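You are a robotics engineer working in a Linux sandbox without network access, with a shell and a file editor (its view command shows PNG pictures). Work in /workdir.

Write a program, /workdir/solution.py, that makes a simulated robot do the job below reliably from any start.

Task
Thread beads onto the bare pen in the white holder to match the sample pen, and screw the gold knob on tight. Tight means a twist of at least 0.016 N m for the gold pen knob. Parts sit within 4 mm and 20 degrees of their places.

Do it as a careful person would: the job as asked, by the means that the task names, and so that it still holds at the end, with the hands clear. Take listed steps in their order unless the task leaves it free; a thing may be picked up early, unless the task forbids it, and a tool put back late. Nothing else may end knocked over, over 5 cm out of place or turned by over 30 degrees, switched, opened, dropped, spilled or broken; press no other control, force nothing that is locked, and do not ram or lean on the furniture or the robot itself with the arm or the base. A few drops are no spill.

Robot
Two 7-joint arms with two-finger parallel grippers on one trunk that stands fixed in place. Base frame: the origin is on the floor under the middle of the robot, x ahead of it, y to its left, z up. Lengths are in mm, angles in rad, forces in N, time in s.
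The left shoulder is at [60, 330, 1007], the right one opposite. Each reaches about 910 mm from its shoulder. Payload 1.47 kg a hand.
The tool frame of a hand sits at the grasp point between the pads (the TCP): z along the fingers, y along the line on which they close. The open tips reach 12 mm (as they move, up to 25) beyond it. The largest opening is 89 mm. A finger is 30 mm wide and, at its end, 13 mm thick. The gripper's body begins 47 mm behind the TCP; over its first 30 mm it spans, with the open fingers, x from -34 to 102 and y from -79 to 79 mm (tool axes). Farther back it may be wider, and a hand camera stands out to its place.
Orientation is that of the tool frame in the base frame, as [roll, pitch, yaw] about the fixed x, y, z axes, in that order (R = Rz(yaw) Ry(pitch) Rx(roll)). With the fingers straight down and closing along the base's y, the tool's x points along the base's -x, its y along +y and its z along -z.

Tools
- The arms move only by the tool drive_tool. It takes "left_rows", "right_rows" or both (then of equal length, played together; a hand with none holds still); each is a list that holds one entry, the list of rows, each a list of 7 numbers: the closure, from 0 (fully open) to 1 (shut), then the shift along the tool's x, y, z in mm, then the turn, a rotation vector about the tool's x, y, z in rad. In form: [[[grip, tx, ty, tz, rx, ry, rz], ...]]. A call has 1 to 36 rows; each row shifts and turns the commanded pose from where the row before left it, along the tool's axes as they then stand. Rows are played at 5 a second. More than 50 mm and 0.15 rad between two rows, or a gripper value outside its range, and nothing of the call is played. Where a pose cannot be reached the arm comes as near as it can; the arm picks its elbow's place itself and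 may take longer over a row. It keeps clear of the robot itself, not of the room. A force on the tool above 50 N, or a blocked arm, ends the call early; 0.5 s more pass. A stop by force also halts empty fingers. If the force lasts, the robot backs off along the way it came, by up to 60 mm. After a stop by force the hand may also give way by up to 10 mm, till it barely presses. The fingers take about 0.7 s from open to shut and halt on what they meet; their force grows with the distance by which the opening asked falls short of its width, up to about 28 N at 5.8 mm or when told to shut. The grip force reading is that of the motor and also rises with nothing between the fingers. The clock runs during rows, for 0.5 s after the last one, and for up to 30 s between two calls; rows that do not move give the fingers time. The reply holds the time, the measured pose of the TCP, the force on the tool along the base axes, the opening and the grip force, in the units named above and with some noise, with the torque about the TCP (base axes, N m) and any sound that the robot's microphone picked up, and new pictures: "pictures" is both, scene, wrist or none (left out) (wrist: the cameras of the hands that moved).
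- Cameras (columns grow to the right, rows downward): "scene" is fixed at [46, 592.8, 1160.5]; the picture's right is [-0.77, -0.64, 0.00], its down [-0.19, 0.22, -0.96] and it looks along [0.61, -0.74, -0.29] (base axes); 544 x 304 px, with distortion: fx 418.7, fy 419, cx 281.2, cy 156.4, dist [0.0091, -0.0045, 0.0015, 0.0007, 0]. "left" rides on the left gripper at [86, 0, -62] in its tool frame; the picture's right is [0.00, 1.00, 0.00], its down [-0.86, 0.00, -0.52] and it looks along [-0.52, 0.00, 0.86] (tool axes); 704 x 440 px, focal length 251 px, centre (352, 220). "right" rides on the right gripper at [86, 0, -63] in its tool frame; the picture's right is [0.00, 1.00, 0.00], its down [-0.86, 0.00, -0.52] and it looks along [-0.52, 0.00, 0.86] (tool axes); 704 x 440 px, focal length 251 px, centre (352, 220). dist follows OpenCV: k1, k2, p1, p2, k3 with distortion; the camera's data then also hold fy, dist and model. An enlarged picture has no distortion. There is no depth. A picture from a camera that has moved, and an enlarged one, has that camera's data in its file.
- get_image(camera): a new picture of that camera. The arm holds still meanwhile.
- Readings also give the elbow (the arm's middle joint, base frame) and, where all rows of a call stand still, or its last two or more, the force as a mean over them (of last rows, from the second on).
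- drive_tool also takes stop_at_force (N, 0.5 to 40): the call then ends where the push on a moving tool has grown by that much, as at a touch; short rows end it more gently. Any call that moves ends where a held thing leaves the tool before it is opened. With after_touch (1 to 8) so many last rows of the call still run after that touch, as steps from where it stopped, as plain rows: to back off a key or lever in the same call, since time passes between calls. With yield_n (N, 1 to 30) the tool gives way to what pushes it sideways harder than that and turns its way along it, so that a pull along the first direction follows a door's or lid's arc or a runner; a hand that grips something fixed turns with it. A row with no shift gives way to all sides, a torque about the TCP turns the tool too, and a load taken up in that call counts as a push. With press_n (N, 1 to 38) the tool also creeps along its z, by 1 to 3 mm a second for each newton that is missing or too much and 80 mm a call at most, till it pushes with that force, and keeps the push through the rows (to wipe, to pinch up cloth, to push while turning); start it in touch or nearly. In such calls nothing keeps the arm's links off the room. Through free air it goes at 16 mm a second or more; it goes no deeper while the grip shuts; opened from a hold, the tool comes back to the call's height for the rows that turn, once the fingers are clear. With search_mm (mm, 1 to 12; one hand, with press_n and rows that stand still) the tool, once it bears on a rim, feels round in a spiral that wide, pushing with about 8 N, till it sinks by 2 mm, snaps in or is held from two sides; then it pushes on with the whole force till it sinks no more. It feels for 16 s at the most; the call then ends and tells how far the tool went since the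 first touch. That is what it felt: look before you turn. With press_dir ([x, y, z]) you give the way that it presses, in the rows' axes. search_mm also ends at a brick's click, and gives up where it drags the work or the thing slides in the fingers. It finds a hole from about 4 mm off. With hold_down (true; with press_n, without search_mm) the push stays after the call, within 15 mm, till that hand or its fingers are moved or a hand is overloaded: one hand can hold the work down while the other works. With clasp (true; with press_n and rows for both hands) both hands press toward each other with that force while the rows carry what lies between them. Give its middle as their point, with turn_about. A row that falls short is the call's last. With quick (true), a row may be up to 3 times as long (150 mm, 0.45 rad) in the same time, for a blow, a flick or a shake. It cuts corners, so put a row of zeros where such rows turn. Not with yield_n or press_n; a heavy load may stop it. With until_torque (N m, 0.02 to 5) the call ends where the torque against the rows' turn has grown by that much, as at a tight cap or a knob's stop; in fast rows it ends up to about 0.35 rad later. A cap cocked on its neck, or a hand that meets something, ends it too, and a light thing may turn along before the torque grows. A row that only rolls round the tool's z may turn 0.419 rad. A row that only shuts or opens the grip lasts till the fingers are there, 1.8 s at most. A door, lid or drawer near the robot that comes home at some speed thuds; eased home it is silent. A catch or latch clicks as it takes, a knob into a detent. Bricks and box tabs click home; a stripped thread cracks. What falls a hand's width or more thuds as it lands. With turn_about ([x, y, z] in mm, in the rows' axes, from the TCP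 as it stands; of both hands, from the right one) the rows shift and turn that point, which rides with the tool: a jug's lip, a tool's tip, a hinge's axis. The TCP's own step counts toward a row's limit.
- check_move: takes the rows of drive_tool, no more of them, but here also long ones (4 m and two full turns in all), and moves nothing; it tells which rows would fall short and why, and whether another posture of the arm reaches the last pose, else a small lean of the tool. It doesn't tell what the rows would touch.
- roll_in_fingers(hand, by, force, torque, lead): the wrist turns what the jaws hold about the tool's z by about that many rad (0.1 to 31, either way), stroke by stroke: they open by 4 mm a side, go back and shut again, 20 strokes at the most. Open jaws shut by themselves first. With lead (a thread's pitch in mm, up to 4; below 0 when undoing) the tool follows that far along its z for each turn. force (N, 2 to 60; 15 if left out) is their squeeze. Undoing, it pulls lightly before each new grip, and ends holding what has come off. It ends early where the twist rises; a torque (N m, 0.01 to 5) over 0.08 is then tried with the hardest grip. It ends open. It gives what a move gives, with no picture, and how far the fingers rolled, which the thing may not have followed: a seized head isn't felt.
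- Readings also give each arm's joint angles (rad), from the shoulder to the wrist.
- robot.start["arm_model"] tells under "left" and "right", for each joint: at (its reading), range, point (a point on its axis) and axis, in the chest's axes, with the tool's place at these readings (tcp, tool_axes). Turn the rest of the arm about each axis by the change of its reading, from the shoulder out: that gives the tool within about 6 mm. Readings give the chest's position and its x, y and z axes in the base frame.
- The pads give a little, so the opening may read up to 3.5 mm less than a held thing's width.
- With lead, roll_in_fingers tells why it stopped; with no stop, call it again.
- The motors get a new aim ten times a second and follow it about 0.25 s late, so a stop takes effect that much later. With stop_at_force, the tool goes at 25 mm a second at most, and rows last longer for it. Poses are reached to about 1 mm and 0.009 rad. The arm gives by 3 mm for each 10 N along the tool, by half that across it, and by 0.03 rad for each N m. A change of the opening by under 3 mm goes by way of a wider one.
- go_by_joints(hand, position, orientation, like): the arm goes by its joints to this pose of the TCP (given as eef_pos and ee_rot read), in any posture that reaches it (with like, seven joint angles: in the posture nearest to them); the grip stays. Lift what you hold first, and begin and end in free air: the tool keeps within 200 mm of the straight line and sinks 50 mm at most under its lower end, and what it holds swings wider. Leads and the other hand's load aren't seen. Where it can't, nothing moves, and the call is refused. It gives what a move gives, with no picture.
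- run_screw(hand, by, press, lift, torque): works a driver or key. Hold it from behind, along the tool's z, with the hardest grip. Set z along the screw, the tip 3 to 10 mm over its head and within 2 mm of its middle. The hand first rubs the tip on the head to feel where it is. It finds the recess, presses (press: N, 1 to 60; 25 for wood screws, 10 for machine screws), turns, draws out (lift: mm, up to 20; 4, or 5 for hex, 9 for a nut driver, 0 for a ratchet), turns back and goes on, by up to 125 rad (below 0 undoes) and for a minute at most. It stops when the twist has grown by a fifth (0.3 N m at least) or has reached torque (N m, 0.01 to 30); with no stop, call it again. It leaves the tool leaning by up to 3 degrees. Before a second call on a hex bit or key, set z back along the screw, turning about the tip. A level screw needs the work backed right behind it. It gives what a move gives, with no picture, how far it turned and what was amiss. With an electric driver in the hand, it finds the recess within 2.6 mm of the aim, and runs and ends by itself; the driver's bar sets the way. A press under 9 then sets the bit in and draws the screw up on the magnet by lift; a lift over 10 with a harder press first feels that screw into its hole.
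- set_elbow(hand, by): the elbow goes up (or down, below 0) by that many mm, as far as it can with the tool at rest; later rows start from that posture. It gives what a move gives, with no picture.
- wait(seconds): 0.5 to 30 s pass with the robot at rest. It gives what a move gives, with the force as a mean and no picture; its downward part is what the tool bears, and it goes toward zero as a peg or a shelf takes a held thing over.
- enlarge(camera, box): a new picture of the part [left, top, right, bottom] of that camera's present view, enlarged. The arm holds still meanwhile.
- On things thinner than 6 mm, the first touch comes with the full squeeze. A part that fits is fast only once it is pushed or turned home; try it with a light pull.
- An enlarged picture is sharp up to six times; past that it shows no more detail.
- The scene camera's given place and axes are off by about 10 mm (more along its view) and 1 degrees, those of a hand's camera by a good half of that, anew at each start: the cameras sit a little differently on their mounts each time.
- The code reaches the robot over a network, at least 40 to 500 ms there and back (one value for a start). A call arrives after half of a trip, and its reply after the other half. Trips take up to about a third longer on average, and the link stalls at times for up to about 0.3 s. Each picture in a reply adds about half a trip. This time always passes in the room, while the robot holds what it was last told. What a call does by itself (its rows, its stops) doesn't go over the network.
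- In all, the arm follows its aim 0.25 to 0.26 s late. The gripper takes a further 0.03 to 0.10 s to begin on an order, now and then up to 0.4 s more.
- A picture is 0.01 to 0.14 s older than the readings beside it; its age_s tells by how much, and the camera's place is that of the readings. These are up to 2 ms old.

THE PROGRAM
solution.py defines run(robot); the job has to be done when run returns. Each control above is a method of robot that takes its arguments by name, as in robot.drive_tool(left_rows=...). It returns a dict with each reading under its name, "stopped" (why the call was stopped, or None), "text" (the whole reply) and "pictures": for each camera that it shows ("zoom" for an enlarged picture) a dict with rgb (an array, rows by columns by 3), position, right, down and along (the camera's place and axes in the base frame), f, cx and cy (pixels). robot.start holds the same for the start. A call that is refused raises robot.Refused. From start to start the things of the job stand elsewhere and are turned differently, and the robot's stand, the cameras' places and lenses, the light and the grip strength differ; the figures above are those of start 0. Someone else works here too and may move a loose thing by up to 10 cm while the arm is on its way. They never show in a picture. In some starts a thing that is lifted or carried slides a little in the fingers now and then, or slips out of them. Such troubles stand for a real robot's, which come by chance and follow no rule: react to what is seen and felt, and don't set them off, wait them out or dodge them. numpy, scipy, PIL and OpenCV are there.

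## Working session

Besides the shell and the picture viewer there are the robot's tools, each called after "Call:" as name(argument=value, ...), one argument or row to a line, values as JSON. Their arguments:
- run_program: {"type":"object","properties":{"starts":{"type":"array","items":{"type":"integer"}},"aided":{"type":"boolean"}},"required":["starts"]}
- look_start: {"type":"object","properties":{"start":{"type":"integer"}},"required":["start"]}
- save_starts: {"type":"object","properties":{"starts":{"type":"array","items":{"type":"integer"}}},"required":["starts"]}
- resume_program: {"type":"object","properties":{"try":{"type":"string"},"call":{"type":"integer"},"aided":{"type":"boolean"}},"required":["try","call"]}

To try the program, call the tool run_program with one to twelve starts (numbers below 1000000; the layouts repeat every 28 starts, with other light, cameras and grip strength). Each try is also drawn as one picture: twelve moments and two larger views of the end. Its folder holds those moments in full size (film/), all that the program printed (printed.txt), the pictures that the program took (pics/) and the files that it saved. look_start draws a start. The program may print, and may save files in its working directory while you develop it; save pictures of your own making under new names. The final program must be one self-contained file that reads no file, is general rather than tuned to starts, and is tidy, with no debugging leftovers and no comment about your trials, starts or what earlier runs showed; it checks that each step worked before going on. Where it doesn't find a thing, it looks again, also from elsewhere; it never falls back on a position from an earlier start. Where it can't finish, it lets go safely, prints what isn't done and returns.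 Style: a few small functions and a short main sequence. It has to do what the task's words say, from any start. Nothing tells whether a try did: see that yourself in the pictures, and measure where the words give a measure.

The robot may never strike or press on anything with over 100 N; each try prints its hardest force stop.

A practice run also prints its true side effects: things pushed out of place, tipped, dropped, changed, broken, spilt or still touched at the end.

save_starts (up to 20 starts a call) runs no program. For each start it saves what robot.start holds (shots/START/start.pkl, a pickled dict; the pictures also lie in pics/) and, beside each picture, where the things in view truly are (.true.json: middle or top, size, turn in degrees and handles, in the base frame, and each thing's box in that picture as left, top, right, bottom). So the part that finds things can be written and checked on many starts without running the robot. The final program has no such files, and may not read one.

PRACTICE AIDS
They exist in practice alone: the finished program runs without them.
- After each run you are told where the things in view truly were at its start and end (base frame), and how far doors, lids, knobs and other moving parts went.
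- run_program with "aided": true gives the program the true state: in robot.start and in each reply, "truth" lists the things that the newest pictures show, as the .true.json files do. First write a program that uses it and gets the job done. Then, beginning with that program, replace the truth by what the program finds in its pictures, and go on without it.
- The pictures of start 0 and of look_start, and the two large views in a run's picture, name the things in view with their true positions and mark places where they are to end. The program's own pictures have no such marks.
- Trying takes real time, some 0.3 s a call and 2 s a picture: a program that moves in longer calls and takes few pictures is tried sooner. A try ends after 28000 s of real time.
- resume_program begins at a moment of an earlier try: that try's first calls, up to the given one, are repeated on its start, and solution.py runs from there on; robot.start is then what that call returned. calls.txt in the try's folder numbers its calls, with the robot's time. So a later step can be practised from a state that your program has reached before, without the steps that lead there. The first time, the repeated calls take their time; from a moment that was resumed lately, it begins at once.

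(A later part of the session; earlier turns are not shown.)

Call:
run_program(
  starts=[4,21,22,10,27,0,24,15,14,20,7,6],
  aided=true,
)

```text
start 4: the program ran to its end; ended at 773 s after 435 calls; force stops 0; side effects: none; picture: runs/022_start4/film.png
truly, at the start (base frame, mm): bare pen stand middle [669.0, 4.0, 844.0], turned -89.0 degrees; blue hexagon bead middle [581.0, -14.0, 763.0], turned 19.0 degrees; white round bead middle [605.0, -218.0, 756.0], turned 177.0 degrees; purple flower bead middle [719.0, 270.0, 754.0], turned -43.0 degrees; green cube bead middle [573.0, 293.0, 756.0], turned -154.0 degrees; red barrel bead middle [726.0, 13.0, 764.0], turned -5.0 degrees; yellow star bead middle [531.0, -11.0, 754.0], turned 1.0 degrees; pink round bead middle [742.0, 181.0, 765.0], turned -47.0 degrees; gold pen knob middle [547.0, 114.0, 759.0], turned 98.0 degrees; black round bead middle [607.0, 126.0, 765.0], turned -66.0 degrees; orange cube bead middle [669.0, 77.0, 764.0], turned 26.0 degrees; swatch card middle [850.0, 273.0, 751.0], turned -86.0 degrees; cream bead board middle [668.0, 24.0, 754.0], turned -89.0 degrees; finished sample pen middle [723.0, -105.0, 849.0], turned -89.0 degrees; top left drawer middle [728.0, 440.0, 624.0], slid to 0.0 (shut 0.0, open 360.0)
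truly, at the end (base frame, mm): bare pen stand middle [667.0, 4.0, 844.0], turned -104.0 degrees; blue hexagon bead middle [666.0, 3.0, 847.0], turned -13.0 degrees; white round bead middle [667.0, 4.0, 859.0], turned -158.0 degrees; purple flower bead middle [666.0, 3.0, 869.0], turned -70.0 degrees; green cube bead middle [666.0, 3.0, 880.0], turned 147.0 degrees; red barrel bead middle [667.0, 3.0, 893.0], turned 15.0 degrees; yellow star bead middle [667.0, 2.0, 904.0], turned 20.0 degrees; pink round bead middle [667.0, 3.0, 915.0], turned -80.0 degrees; gold pen knob middle [667.0, 4.0, 932.0], turned 61.0 degrees
truly, parts that move: top left drawer slides from 0 (shut) to 360 (open) mm: 0 at the start, 0 to 0 on the way, 0 at the end; middle left drawer slides from 0 (shut) to 360 (open) mm: 0 at the start, 0 to 0 on the way, 0 at the end

start 21: the program ran to its end; ended at 693 s after 357 calls; force stops 0; side effects: none; picture: runs/022_start21/film.png
truly, at the start (base frame, mm): bare pen stand middle [813.0, 21.0, 844.0], turned 158.0 degrees; blue hexagon bead middle [637.0, -31.0, 763.0], turned 85.0 degrees; white round bead middle [661.0, -163.0, 756.0], turned -173.0 degrees; purple flower bead middle [603.0, 238.0, 754.0], turned 153.0 degrees; green cube bead middle [715.0, 267.0, 756.0], turned 92.0 degrees; red barrel bead middle [698.0, 15.0, 764.0], turned -105.0 degrees; yellow star bead middle [600.0, 20.0, 754.0], turned 49.0 degrees; pink round bead middle [763.0, 184.0, 765.0], turned -152.0 degrees; gold pen knob middle [638.0, 15.0, 766.0], turned -106.0 degrees; black round bead middle [651.0, 138.0, 765.0], turned -67.0 degrees
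truly, at the end (base frame, mm): bare pen stand middle [813.0, 21.0, 844.0], turned 158.0 degrees; blue hexagon bead middle [814.0, 21.0, 847.0], turned 58.0 degrees; white round bead middle [814.0, 21.0, 859.0], turned 172.0 degrees; purple flower bead middle [815.0, 21.0, 869.0], turned 143.0 degrees; green cube bead middle [815.0, 21.0, 880.0], turned 61.0 degrees; red barrel bead middle [815.0, 21.0, 893.0], turned -97.0 degrees; yellow star bead middle [816.0, 20.0, 904.0], turned 55.0 degrees; pink round bead middle [815.0, 21.0, 915.0], turned 147.0 degrees; gold pen knob middle [815.0, 21.0, 937.0], turned -131.0 degrees
truly, parts that move: top left drawer slides from 0 (shut) to 360 (open) mm: 0 at the start, 0 to 0 on the way, 0 at the end; middle left drawer slides from 0 (shut) to 360 (open) mm: 0 at the start, 0 to 0 on the way, 0 at the end

start 22: the program ran to its end; ended at 477 s after 282 calls; force stops 0; side effects: none; picture: runs/022_start22/film.png
truly, at the start (base frame, mm): bare pen stand middle [771.0, -37.0, 844.0], turned -131.0 degrees; blue hexagon bead middle [622.0, 123.0, 763.0], turned 38.0 degrees; white round bead middle [619.0, -82.0, 764.0], turned 72.0 degrees; purple flower bead middle [592.0, 133.0, 754.0], turned 32.0 degrees; green cube bead middle [653.0, 194.0, 756.0], turned -52.0 degrees; red barrel bead middle [690.0, -60.0, 764.0], turned 120.0 degrees; yellow star bead middle [584.0, 20.0, 754.0], turned 72.0 degrees; pink round bead middle [635.0, 230.0, 757.0], turned 16.0 degrees; gold pen knob middle [661.0, -244.0, 759.0], turned -124.0 degrees; black round bead middle [651.0, 88.0, 765.0], turned -67.0 degrees; orange cube bead middle [712.0, 38.0, 764.0], turned 25.0 degrees;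 cream bead board middle [710.0, -15.0, 754.0], turned -90.0 degrees; finished sample pen middle [762.0, -145.0, 849.0], turned -90.0 degrees
truly, at the end (base frame, mm): bare pen stand middle [772.0, -37.0, 844.0], turned -132.0 degrees; blue hexagon bead middle [772.0, -37.0, 847.0], turned 55.0 degrees; white round bead middle [772.0, -37.0, 859.0], turned 48.0 degrees; purple flower bead middle [772.0, -37.0, 869.0], turned 45.0 degrees; green cube bead middle [772.0, -37.0, 880.0], turned -57.0 degrees; red barrel bead middle [772.0, -37.0, 893.0], turned 117.0 degrees; yellow star bead middle [772.0, -38.0, 904.0], turned 46.0 degrees; pink round bead middle [772.0, -37.0, 915.0], turned -7.0 degrees; gold pen knob middle [772.0, -37.0, 936.0], turned 98.0 degrees
truly, parts that move: top left drawer slides from 0 (shut) to 360 (open) mm: 0 at the start, 0 to 0 on the way, 0 at the end

start 10: the program ran to its end; ended at 549 s after 339 calls; force stops 0; side effects: none; picture: runs/022_start10/film.png
truly, at the start (base frame, mm): bare pen stand middle [731.0, 20.0, 841.0], turned -89.0 degrees; blue hexagon bead middle [697.0, 182.0, 763.0], turned 67.0 degrees; white round bead middle [511.0, -122.0, 764.0], turned 66.0 degrees; purple flower bead middle [567.0, 314.0, 754.0], turned 41.0 degrees; green cube bead middle [662.0, 259.0, 756.0], turned -40.0 degrees; red barrel bead middle [557.0, 1.0, 764.0], turned -22.0 degrees; yellow star bead middle [491.0, 26.0, 754.0], turned 175.0 degrees; pink round bead middle [613.0, 256.0, 757.0], turned 107.0 degrees; gold pen knob middle [596.0, -98.0, 766.0], turned -32.0 degrees; black round bead middle [551.0, 138.0, 765.0], turned -67.0 degrees; orange cube bead middle [612.0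, 88.0, 764.0], turned 25.0 degrees; cream bead board middle [610.0, 35.0, 754.0], turned -90.0 degrees; finished sample pen middle [662.0, -95.0, 849.0], turned -90.0 degrees
truly, at the end (base frame, mm): bare pen stand middle [734.0, 23.0, 841.0], turned -87.0 degrees; blue hexagon bead middle [735.0, 24.0, 844.0], turned 136.0 degrees; white round bead middle [737.0, 24.0, 855.0], turned 76.0 degrees; purple flower bead middle [739.0, 23.0, 866.0], turned -8.0 degrees; green cube bead middle [741.0, 23.0, 876.0], turned -27.0 degrees; red barrel bead middle [744.0, 23.0, 889.0], turned -14.0 degrees; yellow star bead middle [746.0, 24.0, 900.0], turned 149.0 degrees; pink round bead middle [748.0, 24.0, 911.0], turned 88.0 degrees; gold pen knob middle [751.0, 23.0, 932.0], turned -67.0 degrees
truly, parts that move: top left drawer slides from 0 (shut) to 360 (open) mm: 0 at the start, 0 to 0 on the way, 0 at the end; middle left drawer slides from 0 (shut) to 360 (open) mm: 0 at the start, 0 to 0 on the way, 0 at the end

start 27: the program ran to its end; ended at 544 s after 279 calls; force stops 0; side effects: none; picture: runs/022_start27/film.png
truly, at the start (base frame, mm): bare pen stand middle [489.0, -276.0, 842.0], turned 103.0 degrees; blue hexagon bead middle [502.0, -32.0, 763.0], turned 23.0 degrees; white round bead middle [640.0, -141.0, 764.0], turned -128.0 degrees; purple flower bead middle [598.0, 200.0, 754.0], turned 137.0 degrees; green cube bead middle [599.0, 139.0, 756.0], turned 37.0 degrees; red barrel bead middle [486.0, -100.0, 764.0], turned 2.0 degrees; yellow star bead middle [632.0, -28.0, 762.0], turned -89.0 degrees; pink round bead middle [560.0, 133.0, 757.0], turned -178.0 degrees; gold pen knob middle [556.0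, -64.0, 766.0], turned 158.0 degrees; black round bead middle [485.0, 21.0, 765.0], turned -64.0 degrees; orange cube bead middle [548.0, -26.0, 764.0], turned 28.0 degrees; finished sample pen middle [606.0, -206.0, 849.0], turned -87.0 degrees; cream bead board middle [548.0, -79.0, 754.0], turned -87.0 degrees; swatch card middle [750.0, 173.0, 751.0], turned -86.0 degrees
truly, at the end (base frame, mm): bare pen stand middle [490.0, -278.0, 842.0], turned 110.0 degrees; blue hexagon bead middle [490.0, -279.0, 845.0], turned -34.0 degrees; white round bead middle [490.0, -281.0, 856.0], turned 142.0 degrees; purple flower bead middle [490.0, -283.0, 867.0], turned 93.0 degrees; green cube bead middle [491.0, -285.0, 877.0], turned 1.0 degrees; red barrel bead middle [776.0, -59.0, 773.0], turned 118.0 degrees; yellow star bead middle [632.0, -28.0, 762.0], turned -89.0 degrees; pink round bead middle [560.0, 133.0, 757.0], turned -178.0 degrees; gold pen knob middle [556.0, -64.0, 766.0], turned 158.0 degrees
truly, parts that move: top left drawer slides from 0 (shut) to 360 (open) mm: 0 at the start, 0 to 0 on the way, 0 at the end
Not done: threading the beads and screwing the knob on (no hand can reach the red barrel bead).

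start 0: the program ran to its end; ended at 939 s after 492 calls; force stops 0; side effects: none; picture: runs/022_start0/film.png
truly, at the start (base frame, mm): bare pen stand middle [665.0, -40.0, 844.0], turned -88.0 degrees; blue hexagon bead middle [613.0, 132.0, 763.0], turned -123.0 degrees; white round bead middle [587.0, 37.0, 764.0], turned -81.0 degrees; purple flower bead middle [683.0, 251.0, 754.0], turned 32.0 degrees; green cube bead middle [694.0, 208.0, 756.0], turned -122.0 degrees; red barrel bead middle [746.0, -13.0, 764.0], turned -62.0 degrees; yellow star bead middle [571.0, -199.0, 761.0], turned 104.0 degrees; pink round bead middle [623.0, 209.0, 757.0], turned 136.0 degrees; gold pen knob middle [552.0, -136.0, 758.0], turned -92.0 degrees; black round bead middle [602.0, 81.0, 765.0], turned -65.0 degrees; orange cube bead middle [664.0, 33.0, 764.0], turned 27.0 degrees
truly, at the end (base frame, mm): bare pen stand middle [664.0, -40.0, 844.0], turned -88.0 degrees; blue hexagon bead middle [664.0, -39.0, 847.0], turned -131.0 degrees; white round bead middle [664.0, -39.0, 859.0], turned -137.0 degrees; purple flower bead middle [664.0, -39.0, 869.0], turned -4.0 degrees; green cube bead middle [664.0, -39.0, 880.0], turned -108.0 degrees; red barrel bead middle [664.0, -39.0, 893.0], turned -61.0 degrees; yellow star bead middle [663.0, -39.0, 904.0], turned -114.0 degrees; pink round bead middle [664.0, -39.0, 915.0], turned 120.0 degrees; gold pen knob middle [561.0, -148.0, 758.0], turned -178.0 degrees
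truly, parts that move: top left drawer slides from 0 (shut) to 360 (open) mm: 0 at the start, 0 to 0 on the way, 0 at the end
Not done: screwing the knob on (the gold knob could not be picked up).

start 24: the program ran to its end; ended at 377 s after 211 calls; force stops 0; side effects: none; picture: runs/022_start24/film.png
truly, at the start (base frame, mm): bare pen stand middle [701.0, -89.0, 844.0], turned 168.0 degrees; blue hexagon bead middle [534.0, -131.0, 763.0], turned 75.0 degrees; white round bead middle [493.0, -123.0, 756.0], turned -176.0 degrees; purple flower bead middle [610.0, 237.0, 754.0], turned -115.0 degrees; green cube bead middle [607.0, 168.0, 756.0], turned 176.0 degrees; red barrel bead middle [685.0, 65.0, 764.0], turned -2.0 degrees; yellow star bead middle [655.0, -276.0, 754.0], turned 173.0 degrees; pink round bead middle [483.0, 101.0, 757.0], turned 102.0 degrees; gold pen knob middle [557.0, -279.0, 758.0], turned 30.0 degrees; black round bead middle [551.0, 38.0, 765.0], turned -67.0 degrees; finished sample pen middle [662.0, -195.0, 849.0], turned -90.0 degrees; orange cube bead middle [612.0, -12.0, 764.0], turned 25.0 degrees; cream bead board middle [610.0, -65.0, 754.0], turned -90.0 degrees
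truly, at the end (base frame, mm): bare pen stand middle [701.0, -89.0, 844.0], turned 168.0 degrees; blue hexagon bead middle [700.0, -90.0, 847.0], turned 48.0 degrees; white round bead middle [701.0, -89.0, 859.0], turned -160.0 degrees; purple flower bead middle [610.0, 237.0, 754.0], turned -115.0 degrees; green cube bead middle [607.0, 168.0, 756.0], turned 176.0 degrees; red barrel bead middle [685.0, 65.0, 764.0], turned -2.0 degrees; yellow star bead middle [655.0, -276.0, 754.0], turned 173.0 degrees; pink round bead middle [483.0, 101.0, 757.0], turned 102.0 degrees; gold pen knob middle [557.0, -279.0, 758.0], turned 30.0 degrees
truly, parts that move: top left drawer slides from 0 (shut) to 360 (open) mm: 0 at the start, 0 to 0 on the way, 0 at the end
Not done: threading the beads and screwing the knob on (the white round bead could not be picked up).

start 15: the program ran to its end; ended at 288 s after 148 calls; force stops 0; side effects: none; picture: runs/022_start15/film.png
truly, at the start (base frame, mm): bare pen stand middle [609.0, -311.0, 836.0], turned 53.0 degrees; blue hexagon bead middle [642.0, -89.0, 763.0], turned -105.0 degrees; white round bead middle [508.0, -184.0, 757.0], turned 25.0 degrees; purple flower bead middle [658.0, 134.0, 754.0], turned 82.0 degrees; green cube bead middle [611.0, 99.0, 764.0], turned 128.0 degrees; red barrel bead middle [634.0, 41.0, 764.0], turned 98.0 degrees; yellow star bead middle [603.0, -138.0, 762.0], turned 97.0 degrees; pink round bead middle [522.0, 76.0, 765.0], turned -138.0 degrees; gold pen knob middle [489.0, 7.0, 759.0], turned 101.0 degrees; black round bead middle [557.0, 36.0, 765.0], turned -67.0 degrees; orange cube bead middle [617.0, -15.0, 764.0], turned 25.0 degrees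; cream bead board middle [615.0, -67.0, 754.0], turned -90.0 degrees; finished sample pen middle [667.0, -197.0, 849.0], turned -90.0 degrees; swatch card middle [800.0, 173.0, 751.0], turned -86.0 degrees
truly, at the end (base frame, mm): bare pen stand middle [609.0, -311.0, 836.0], turned 53.0 degrees; blue hexagon bead middle [609.0, -311.0, 839.0], turned -146.0 degrees; white round bead middle [508.0, -184.0, 757.0], turned 25.0 degrees; purple flower bead middle [658.0, 134.0, 754.0], turned 82.0 degrees; green cube bead middle [611.0, 99.0, 764.0], turned 128.0 degrees; red barrel bead middle [634.0, 41.0, 764.0], turned 98.0 degrees; yellow star bead middle [603.0, -138.0, 762.0], turned 97.0 degrees; pink round bead middle [522.0, 76.0, 765.0], turned -138.0 degrees; gold pen knob middle [489.0, 7.0, 759.0], turned 101.0 degrees
truly, parts that move: top left drawer slides from 0 (shut) to 360 (open) mm: 0 at the start, 0 to 0 on the way, 0 at the end
Not done: threading the beads and screwing the knob on (the white round bead could not be picked up).

start 14: the program ran to its end; ended at 932 s after 558 calls; force stops 0; side effects: none; picture: runs/022_start14/film.png
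truly, at the start (base frame, mm): bare pen stand middle [607.0, 34.0, 844.0], turned -93.0 degrees; blue hexagon bead middle [533.0, 60.0, 763.0], turned 137.0 degrees; white round bead middle [646.0, 88.0, 764.0], turned 82.0 degrees; purple flower bead middle [527.0, 289.0, 754.0], turned -132.0 degrees; green cube bead middle [501.0, 208.0, 756.0], turned 156.0 degrees; red barrel bead middle [669.0, 24.0, 764.0], turned 129.0 degrees; yellow star bead middle [516.0, 46.0, 762.0], turned 135.0 degrees; pink round bead middle [694.0, 277.0, 757.0], turned -134.0 degrees; gold pen knob middle [587.0, -102.0, 766.0], turned -126.0 degrees; finished sample pen middle [653.0, -79.0, 849.0], turned -93.0 degrees; black round bead middle [556.0, 160.0, 765.0], turned -70.0 degrees; cream bead board middle [609.0, 54.0, 754.0], turned -93.0 degrees; orange cube bead middle [614.0, 107.0, 764.0], turned 22.0 degrees
truly, at the end (base frame, mm): bare pen stand middle [608.0, 34.0, 844.0], turned -93.0 degrees; blue hexagon bead middle [608.0, 34.0, 847.0], turned 139.0 degrees; white round bead middle [608.0, 34.0, 859.0], turned 10.0 degrees; purple flower bead middle [608.0, 34.0, 869.0], turned -159.0 degrees; green cube bead middle [608.0, 34.0, 880.0], turned 146.0 degrees; red barrel bead middle [608.0, 34.0, 893.0], turned 134.0 degrees; yellow star bead middle [608.0, 35.0, 904.0], turned -166.0 degrees; pink round bead middle [608.0, 34.0, 915.0], turned 20.0 degrees; gold pen knob middle [587.0, -102.0, 766.0], turned -126.0 degrees
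truly, parts that move: top left drawer slides from 0 (shut) to 360 (open) mm: 0 at the start, 0 to 0 on the way, 0 at the end; middle left drawer slides from 0 (shut) to 360 (open) mm: 0 at the start, 0 to 0 on the way, 0 at the end
Not done: threading the beads and screwing the knob on (the pink round bead could not be picked up).

start 20: the program ran to its end; ended at 712 s after 329 calls; force stops 0; side effects: none; picture: runs/022_start20/film.png
truly, at the start (base frame, mm): bare pen stand middle [726.0, -91.0, 844.0], turned -87.0 degrees; blue hexagon bead middle [720.0, -194.0, 763.0], turned -129.0 degrees; white round bead middle [616.0, -76.0, 756.0], turned -134.0 degrees; purple flower bead middle [719.0, 180.0, 754.0], turned 104.0 degrees; green cube bead middle [673.0, 154.0, 756.0], turned -11.0 degrees; red barrel bead middle [791.0, -62.0, 764.0], turned -95.0 degrees; yellow star bead middle [634.0, -173.0, 762.0], turned 24.0 degrees; pink round bead middle [760.0, 179.0, 757.0], turned 167.0 degrees; gold pen knob middle [660.0, -110.0, 766.0], turned -84.0 degrees; black round bead middle [661.0, 29.0, 765.0], turned -64.0 degrees; orange cube bead middle [725.0, -18.0, 764.0], turned 28.0 degrees; cream bead board middle [725.0, -71.0, 754.0], turned -87.0 degrees; finished sample pen middle [784.0, -198.0, 849.0], turned -87.0 degrees
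truly, at the end (base frame, mm): bare pen stand middle [726.0, -91.0, 844.0], turned -87.0 degrees; blue hexagon bead middle [727.0, -90.0, 847.0], turned -123.0 degrees; white round bead middle [726.0, -91.0, 859.0], turned 32.0 degrees; purple flower bead middle [719.0, 180.0, 754.0], turned 104.0 degrees; green cube bead middle [673.0, 154.0, 756.0], turned -11.0 degrees; red barrel bead middle [791.0, -62.0, 764.0], turned -95.0 degrees; yellow star bead middle [634.0, -173.0, 762.0], turned 24.0 degrees; pink round bead middle [760.0, 179.0, 757.0], turned 167.0 degrees; gold pen knob middle [660.0, -110.0, 766.0], turned -84.0 degrees
truly, parts that move: top left drawer slides from 0 (shut) to 360 (open) mm: 0 at the start, 0 to 0 on the way, 0 at the end
Not done: threading the beads and screwing the knob on (the purple flower bead could not be picked up).

start 7: the program ran to its end; ended at 580 s after 328 calls; force stops 0; side effects: none; picture: runs/022_start7/film.png
truly, at the start (base frame, mm): bare pen stand middle [647.0, -53.0, 844.0], turned 77.0 degrees; blue hexagon bead middle [546.0, -26.0, 763.0], turned 77.0 degrees; white round bead middle [729.0, -1.0, 756.0], turned 157.0 degrees; purple flower bead middle [684.0, 122.0, 762.0], turned -161.0 degrees; green cube bead middle [606.0, 154.0, 764.0], turned 74.0 degrees; red barrel bead middle [531.0, -163.0, 764.0], turned 6.0 degrees; yellow star bead middle [713.0, 47.0, 761.0], turned -74.0 degrees; pink round bead middle [540.0, 201.0, 757.0], turned -24.0 degrees; gold pen knob middle [566.0, -158.0, 766.0], turned -15.0 degrees; finished sample pen middle [662.0, -145.0, 849.0], turned -90.0 degrees; cream bead board middle [610.0, -15.0, 754.0], turned -90.0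 degrees; orange cube bead middle [612.0, 38.0, 764.0], turned 25.0 degrees; black round bead middle [551.0, 88.0, 765.0], turned -67.0 degrees
truly, at the end (base frame, mm): bare pen stand middle [647.0, -53.0, 844.0], turned 77.0 degrees; blue hexagon bead middle [647.0, -54.0, 847.0], turned 51.0 degrees; white round bead middle [729.0, -1.0, 756.0], turned 157.0 degrees; purple flower bead middle [684.0, 122.0, 762.0], turned -161.0 degrees; green cube bead middle [606.0, 154.0, 764.0], turned 74.0 degrees; red barrel bead middle [531.0, -163.0, 764.0], turned 6.0 degrees; yellow star bead middle [713.0, 47.0, 761.0], turned -74.0 degrees; pink round bead middle [540.0, 201.0, 757.0], turned -24.0 degrees; gold pen knob middle [566.0, -158.0, 766.0], turned -15.0 degrees
truly, parts that move: top left drawer slides from 0 (shut) to 360 (open) mm: 0 at the start, 0 to 0 on the way, 0 at the end
Not done: threading the beads and screwing the knob on (the blue hexagon bead could not be picked up).

start 6: the program ran to its end; ended at 648 s after 365 calls; force stops 0; side effects: none; picture: runs/022_start6/film.png
truly, at the start (base frame, mm): bare pen stand middle [676.0, 7.0, 844.0], turned -84.0 degrees; blue hexagon bead middle [604.0, -39.0, 763.0], turned 30.0 degrees; white round bead middle [578.0, -136.0, 764.0], turned -52.0 degrees; purple flower bead middle [649.0, 261.0, 754.0], turned 133.0 degrees; green cube bead middle [618.0, 200.0, 764.0], turned 27.0 degrees; red barrel bead middle [603.0, 145.0, 764.0], turned 129.0 degrees; yellow star bead middle [598.0, 24.0, 762.0], turned 163.0 degrees; pink round bead middle [531.0, 218.0, 758.0], turned 108.0 degrees; gold pen knob middle [563.0, 46.0, 766.0], turned -3.0 degrees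; finished sample pen middle [678.0, -96.0, 849.0], turned -90.0 degrees; cream bead board middle [627.0, 34.0, 754.0], turned -90.0 degrees; black round bead middle [568.0, 137.0, 765.0], turned -67.0 degrees; orange cube bead middle [629.0, 87.0, 764.0], turned 25.0 degrees
truly, at the end (base frame, mm): bare pen stand middle [676.0, 4.0, 844.0], turned -104.0 degrees; blue hexagon bead middle [676.0, 3.0, 847.0], turned 4.0 degrees; white round bead middle [676.0, 4.0, 859.0], turned -48.0 degrees; purple flower bead middle [676.0, 4.0, 869.0], turned 123.0 degrees; green cube bead middle [676.0, 4.0, 880.0], turned -22.0 degrees; red barrel bead middle [676.0, 4.0, 893.0], turned 113.0 degrees; yellow star bead middle [676.0, 5.0, 904.0], turned 178.0 degrees; pink round bead middle [676.0, 4.0, 915.0], turned 15.0 degrees; gold pen knob middle [676.0, 4.0, 932.0], turned -19.0 degrees
truly, parts that move: top left drawer slides from 0 (shut) to 360 (open) mm: 0 at the start, 0 to 0 on the way, 0 at the end
```

```bash
cd /workdir; ls -la --time-style=full-iso runs/022_*/debug.txt; for s in 7 24; do echo "=== $s"; cut -c1-210 runs/022_start$s/debug.txt | head -70; done
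```

```text
-rw-r--r-- 1 agent agent 18477 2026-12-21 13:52:17.708864635 +0000 runs/022_start0/debug.txt
-rw-r--r-- 1 agent agent 16411 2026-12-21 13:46:29.400946071 +0000 runs/022_start10/debug.txt
-rw-r--r-- 1 agent agent 24876 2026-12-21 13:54:00.323965857 +0000 runs/022_start14/debug.txt
-rw-r--r-- 1 agent agent  6621 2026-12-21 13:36:06.716864635 +0000 runs/022_start15/debug.txt
-rw-r--r-- 1 agent agent 12093 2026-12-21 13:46:56.000985461 +0000 runs/022_start20/debug.txt
-rw-r--r-- 1 agent agent 17678 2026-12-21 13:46:23.258222348 +0000 runs/022_start21/debug.txt
-rw-r--r-- 1 agent agent 12383 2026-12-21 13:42:46.615969145 +0000 runs/022_start22/debug.txt
-rw-r--r-- 1 agent agent  9749 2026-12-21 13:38:11.439360967 +0000 runs/022_start24/debug.txt
-rw-r--r-- 1 agent agent 10480 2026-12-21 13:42:11.651161174 +0000 runs/022_start27/debug.txt
-rw-r--r-- 1 agent agent 17647 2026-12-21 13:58:32.042287843 +0000 runs/022_start4/debug.txt
-rw-r--r-- 1 agent agent 15641 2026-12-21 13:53:15.289592324 +0000 runs/022_start6/debug.txt
-rw-r--r-- 1 agent agent 14469 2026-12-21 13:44:23.999071196 +0000 runs/022_start7/debug.txt
=== 7
[0 0s] SURVEY
[22 41s]   find_board -> [609.5 -13.5 758. ] ax[0. 0. 1.] 
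[22 41s]   find_pens -> [645.28 -53.42 758.25] ax[-0.01  0.    1.  ] [ 660.17 -144.83  757.55] ax[ 0.01 -0.01  1.  ] 
[22 41s]   spots {'blu': [544.0, -26.0, 764.0], 'whi': [727.0, -1.0, 757.0], 'pur': [682.0, 121.0, 764.0], 'gre': [604.0, 154.0, 764.0], 'red': [530.0, -163.0, 764.0], 'yel': [711.0, 46.0, 756.0], 'pin': [538.0
[25 69s]   beads_on -> blu whi pur gre red yel pin 
[29 73s] locate blue hexagon bead 12.31 0.8213049
[29 73s]   locate -> [545.18 -26.67 764.25] ax[ 0.   -0.1   0.99] TRUE [546.0, -26.0, 763.0] tilt 0
[29 73s]   at_rest -> [545.36 -26.35 763.5 ] ax[ 0. -0.  1.] TRUE [546.0, -26.0, 763.0] tilt 0
[29 73s] plan blue hexagon bead 1 cost 4.99 tilt 10.00 hold 4.00 held [-11.     0.    20.96] roll 0.30
[29 73s]    cheapest 4.99 1
[33 79s] locate blue hexagon bead 9.02 0.7475421
[33 79s]   locate -> [547.43 -24.77 763.5 ] ax[-0.05 -0.1   0.99] TRUE [546.0, -26.0, 763.0] tilt 0
[33 79s]   at_rest -> [547.43 -24.77 763.5 ] ax[-0. -0.  1.] TRUE [546.0, -26.0, 763.0] tilt 0
[33 79s] plan blue hexagon bead 1 cost 5.05 tilt 10.00 hold 4.00 held [-11.     0.    20.96] roll 0.29
[33 79s]    cheapest 5.05 1
[36 85s]    width right 11 -> 15.70 17.00 [-0.1 -0.3 -0.8] at [552.1 -20.  786.2]
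[42 92s] rod_tip 5.86
[42 92s]   rod_tip -> [648.49 -54.4  927.83] TRUE [647.0, -53.0, 844.0] tilt 0
[44 94s] follow blue hexagon bead 4.09 1.26 31.88
[44 94s]   follow -> [650.31 -54.39 940.26] ax[0.5  0.17 0.85] TRUE [647.0, -55.0, 941.0] tilt 0
[44 94s] held [-10.48  -0.    21.21] [ 0.17 -0.   -0.99] seen [-9.45  0.99 22.51] [ 0.67  0.08 -0.74]
[46 99s]    stopped stopped in row 8 (right hand): the force on the tool changed by as muc [-0.1  1.1  1. ] [0.01 0.02 0.  ]
[46 99s] depth 2.58 26.00
[53 106s] rod_tip 7.08
[53 106s]   rod_tip -> [645.44 -54.27 924.12] TRUE [647.0, -53.0, 844.0] tilt 0
[55 108s] follow blue hexagon bead 3.96 1.30 8.70
[55 108s]   follow -> [644.69 -55.12 936.95] ax[-0.    0.01  1.  ] TRUE [643.0, -56.0, 937.0] tilt 0
[55 108s] held [-10.48  -0.    21.21] [ 0.17 -0.   -0.99] seen [-10.44   0.3   21.19] [ 0.17 -0.   -0.99]
[57 111s]    stopped stopped in row 3 (right hand): the force on the tool changed by as muc [0.  0.4 1.7] [-0.02 -0.02 -0.02]
[57 111s] depth -6.07 26.00
[64 117s] rod_tip 9.58
[64 117s]   rod_tip -> [645.77 -54.22 924.51] TRUE [647.0, -53.0, 844.0] tilt 0
[66 120s] follow blue hexagon bead 3.96 1.36 46.39
[66 120s]   follow -> [645.22 -53.03 937.92] ax[ 0.74 -0.01  0.67] TRUE [643.0, -55.0, 938.0] tilt 1
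[66 120s] held [-10.48  -0.    21.21] [ 0.17 -0.   -0.99] seen [-10.03  -0.69  22.08] [ 0.76  0.34 -0.55]
[68 124s]    stopped stopped in row 4 (right hand): the force on the tool changed by as muc [0.  0.5 1. ] [ 0.02 -0.01  0.02]
[68 124s] depth -2.87 26.00
[75 132s] rod_tip 9.13
[75 132s]   rod_tip -> [646.   -54.48 924.32] TRUE [647.0, -53.0, 844.0] tilt 0
[77 134s] follow blue hexagon bead 4.10 1.20 31.37
[77 134s]   follow -> [648.23 -54.74 937.61] ax[0.5  0.13 0.85] TRUE [645.0, -55.0, 938.0] tilt 1
[77 134s] held [-10.48  -0.    21.21] [ 0.17 -0.   -0.99] seen [-9.08  1.03 22.74] [ 0.65  0.11 -0.75]
[79 138s]    stopped stopped in row 6 (right hand): the force on the tool changed by as muc [ 0.4 -0.2  0.2] [ 0.   -0.01 -0.02]
[79 138s] depth -0.86 26.00
[86 145s] rod_tip 8.30
[86 145s]   rod_tip -> [645.32 -54.94 922.86] TRUE [647.0, -53.0, 844.0] tilt 0
[88 147s] follow blue hexagon bead 4.08 1.22 8.50
[88 147s]   follow -> [645.26 -55.24 936.38] ax[-0.01  0.    1.  ] TRUE [643.0, -56.0, 935.0] tilt 1
[88 147s] held [-10.48  -0.    21.21] [ 0.17 -0.   -0.99] seen [-10.3    0.25  21.61] [ 0.17 -0.   -0.99]
[90 150s]    stopped stopped in row 2 (right hand): the force on the tool changed by as muc [0.  0.1 0.3] [ 0.02  0.   -0.01]
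[90 150s] depth -6.96 26.00
[96 159s]    stopped stopped in row 9 (right hand): the force on the tool changed by as muc [ 0.2  0.  -0.3] [0.01 0.01 0.  ]
[102 166s] locate blue hexagon bead 12.38 0.86079437
[102 166s]   locate -> [545.68 -24.8  764.25] ax[ 0.01 -0.08  1.  ] TRUE [547.0, -25.0, 763.0] tilt 0
[102 166s]   at_rest -> [545.86 -24.48 763.5 ] ax[ 0. -0.  1.] TRUE [547.0, -25.0, 763.0] tilt 0
[102 166s] plan blue hexagon bead 1 cost 5.00 tilt 10.00 hold 4.00 held [-11.     0.    20.96] roll 0.32
[102 166s]    cheapest 5.00 1
[106 174s] locate blue hexagon bead 8.74 0.7175024
[106 174s]   locate -> [547.93 -23.4  763.5 ] ax[-0.07 -0.07  1.  ] TRUE [547.0, -25.0, 763.0] tilt 0
[106 174s]   at_rest -> [547.93 -23.4  763.5 ] ax[-0. -0.  1.] TRUE [547.0, -25.0, 763.0] tilt 0
[106 174s] plan blue hexagon bead 1 cost 5.09 tilt 10.00 hold 4.00 held [-11.     0.    20.96] roll 0.29
[106 174s]    cheapest 5.09 1
[109 180s]    width right 11 -> 11.30 0.00 [ 0.2 -0.3  0.7] at [552.1 -17.6 786.2]
[114 187s] locate blue hexagon bead 2.12 1.5119242e-10
[114 187s]   locate -> None TRUE [557.0, -84.0, 763.0] tilt 0
[114 187s] SURVEY
[137 223s]   find_board -> [609.5 -13.5 758. ] ax[0. 0. 1.] 
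[137 223s]   find_pens -> [645.61 -53.6  758.09] ax[-0.01 -0.    1.  ] [ 660.12 -144.36  758.04] ax[ 0.   -0.01  1.  ] 
[137 223s]   spots {'blu': [556.0, -83.0, 765.0], 'whi': [727.0, -1.0, 757.0], 'pur': [682.0, 121.0, 762.0], 'gre': [605.0, 154.0, 764.0], 'red': [530.0, -163.0, 765.0], 'yel': [711.0, 46.0, 755.0], 'pin': [538
[140 246s] locate blue hexagon bead 12.72 0.82687753
=== 24
[0 0s] SURVEY
[22 40s]   find_board -> [609.5 -64.5 758. ] ax[0. 0. 1.] 
[22 40s]   find_pens -> [700.   -89.76 758.61] ax[0. 0. 1.] [ 661.63 -195.13  756.28] ax[-0.  0.  1.] 
[22 40s]   spots {'blu': [533.0, -132.0, 764.0], 'whi': [493.0, -123.0, 756.0], 'pur': [610.0, 236.0, 753.0], 'gre': [607.0, 167.0, 757.0], 'red': [684.0, 64.0, 765.0], 'yel': [654.0, -275.0, 758.0], 'pin': [48
[25 68s]   beads_on -> blu whi pur gre red yel pin 
[29 75s] locate blue hexagon bead 11.93 0.82101434
[29 75s]   locate -> [ 533.17 -131.41  764.41] ax[-0.02  0.08 -1.  ] TRUE [534.0, -131.0, 763.0] tilt 0
[29 75s]   at_rest -> [ 533.39 -131.04  763.5 ] ax[-0.  0. -1.] TRUE [534.0, -131.0, 763.0] tilt 0
[29 75s] plan blue hexagon bead 1 cost 6.36 tilt 15.00 hold 3.76 held [-11.    -0.    21.24] roll 0.47
[29 75s]    cheapest 6.36 1
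[33 81s] locate blue hexagon bead 9.66 0.7665032
[33 81s]   locate -> [ 535.37 -129.82  763.5 ] ax[-0.06 -0.15  0.99] TRUE [534.0, -131.0, 763.0] tilt 0
[33 81s]   at_rest -> [ 535.37 -129.82  763.5 ] ax[-0. -0.  1.] TRUE [534.0, -131.0, 763.0] tilt 0
[33 81s] plan blue hexagon bead 1 cost 6.41 tilt 15.00 hold 3.76 held [-11.    -0.    21.24] roll 0.45
[33 81s]    cheapest 6.41 1
[36 88s]    width right 11 -> 15.80 13.90 [-0.2  1.2  0. ] at [ 538.2 -125.4  787.6]
[42 95s] rod_tip 6.96
[42 95s]   rod_tip -> [700.35 -90.09 924.83] TRUE [701.0, -89.0, 844.0] tilt 0
[44 97s] follow blue hexagon bead 5.97 1.11 4.28
[44 97s]   follow -> [701.33 -91.36 936.52] ax[0.01 0.01 1.  ] TRUE [699.0, -92.0, 938.0] tilt 0
[44 97s] held [-11.25   0.    21.92] [ 0.26  0.   -0.97] seen [-11.05   0.41  22.95] [ 0.26  0.   -0.97]
[46 100s]    stopped stopped in row 4 (right hand): the force on the tool changed by as muc [0.  1.  1.1] [ 0.03  0.   -0.01]
[46 100s] depth -3.95 26.00
[53 106s] rod_tip 8.00
[53 106s]   rod_tip -> [700.49 -89.86 925.84] TRUE [701.0, -89.0, 844.0] tilt 0
[55 108s] follow blue hexagon bead 5.81 1.12 4.16
[55 108s]   follow -> [700.98 -89.23 938.47] ax[-0. -0.  1.] TRUE [699.0, -89.0, 940.0] tilt 1
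[55 108s] held [-11.25   0.    21.92] [ 0.26  0.   -0.97] seen [-11.33   0.64  22.88] [ 0.26  0.   -0.97]
[57 113s] depth 26.34 26.00
[63 120s]   beads_on -> blu 
[67 126s] locate white round bead 7.35 0.7713854
[67 126s]   locate -> [ 492.14 -123.07  756.42] ax[-0.    0.01 -1.  ] TRUE [493.0, -123.0, 756.0] tilt 0
[67 126s]   at_rest -> [ 492.24 -122.9   756.  ] ax[-0. -0. -1.] TRUE [493.0, -123.0, 756.0] tilt 0
[67 126s] plan white round bead 1 cost 7.15 tilt 25.00 hold 3.67 held [-11.    -0.    21.33] roll -0.43
[67 126s]    cheapest 7.15 1
[74 140s] locate white round bead 7.12 0.7948357
[74 140s]   locate -> [ 492.09 -123.03  756.42] ax[-0.01  0.01 -1.  ] TRUE [493.0, -123.0, 756.0] tilt 0
[74 140s]   at_rest -> [ 492.18 -122.87  756.  ] ax[-0. -0. -1.] TRUE [493.0, -123.0, 756.0] tilt 0
[74 140s] plan white round bead 1 cost 8.65 tilt 20.00 hold 3.96 held [-11.     0.    21.04] roll 2.05
[74 140s]    cheapest 8.65 1
[78 146s] locate white round bead 6.94 0.7757996
[78 146s]   locate -> [ 491.66 -121.63  756.  ] ax[-0.02 -0.   -1.  ] TRUE [493.0, -123.0, 756.0] tilt 0
[78 146s]   at_rest -> [ 491.66 -121.63  756.  ] ax[-0. -0. -1.] TRUE [493.0, -123.0, 756.0] tilt 0
[78 146s] plan white round bead 1 cost 8.97 tilt 15.00 hold 4.00 held [-11.   -0.   20.8] roll 2.07
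[78 146s]    cheapest 8.97 1
[80 151s]    stopped stopped in row 7 (right hand): the force on the tool changed by as muc [-0.6  0.8 -0.9] [-0.02  0.    0.  ]
[84 156s] locate white round bead 7.14 0.78761774
[84 156s]   locate -> [ 492.06 -123.33  756.42] ax[-0.01 -0.01 -1.  ] TRUE [493.0, -123.0, 756.0] tilt 0
[84 156s]   at_rest -> [ 492.16 -123.16  756.  ] ax[-0. -0. -1.] TRUE [493.0, -123.0, 756.0] tilt 0
[84 156s] plan white round bead 1 cost 11.04 tilt 25.00 hold 3.67 held [-11.     0.    21.33] roll -0.35
[84 156s]    cheapest 11.04 1
[88 164s] locate white round bead 7.10 0.6687863
[88 164s]   locate -> [ 494.25 -123.21  756.  ] ax[0.01 0.01 1.  ] TRUE [493.0, -123.0, 756.0] tilt 0
[88 164s]   at_rest -> [ 494.25 -123.21  756.  ] ax[ 0. -0. -1.] TRUE [493.0, -123.0, 756.0] tilt 0
[88 164s] plan white round bead 1 cost 11.81 tilt 25.00 hold 3.67 held [-11.     0.    21.33] roll -0.55
[88 164s]    cheapest 11.81 1
[91 170s]    width right 9 -> 14.10 13.00 [-0.4  0.6 -0.7] at [ 494.6 -122.9  779.7]
[97 176s] rod_tip 7.43
[97 176s]   rod_tip -> [700.68 -89.69 925.26] TRUE [701.0, -89.0, 844.0] tilt 0
[99 178s] follow white round bead 4.36 1.07 4.75
[99 178s]   follow -> [701.   -89.68 938.86] ax[0. 0. 1.] TRUE [699.0, -90.0, 940.0] tilt 1
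[99 178s] held [-10.28   0.    21.36] [ 0.42 -0.   -0.91] seen [-10.23   0.59  22.75] [ 0.42 -0.   -0.91]
[101 183s] depth 27.81 27.00
[107 189s]   beads_on -> blu 
[111 196s]   beads_on -> blu 
[115 202s]   beads_on -> blu 
[119 209s] locate white round bead 3.58 0.7891344
[119 209s]   locate -> None TRUE [701.0, -89.0, 859.0] tilt 0
[119 209s] SURVEY
[142 244s]   find_board -> [611.  -64.5 758. ] ax[0. 0. 1.] 
```

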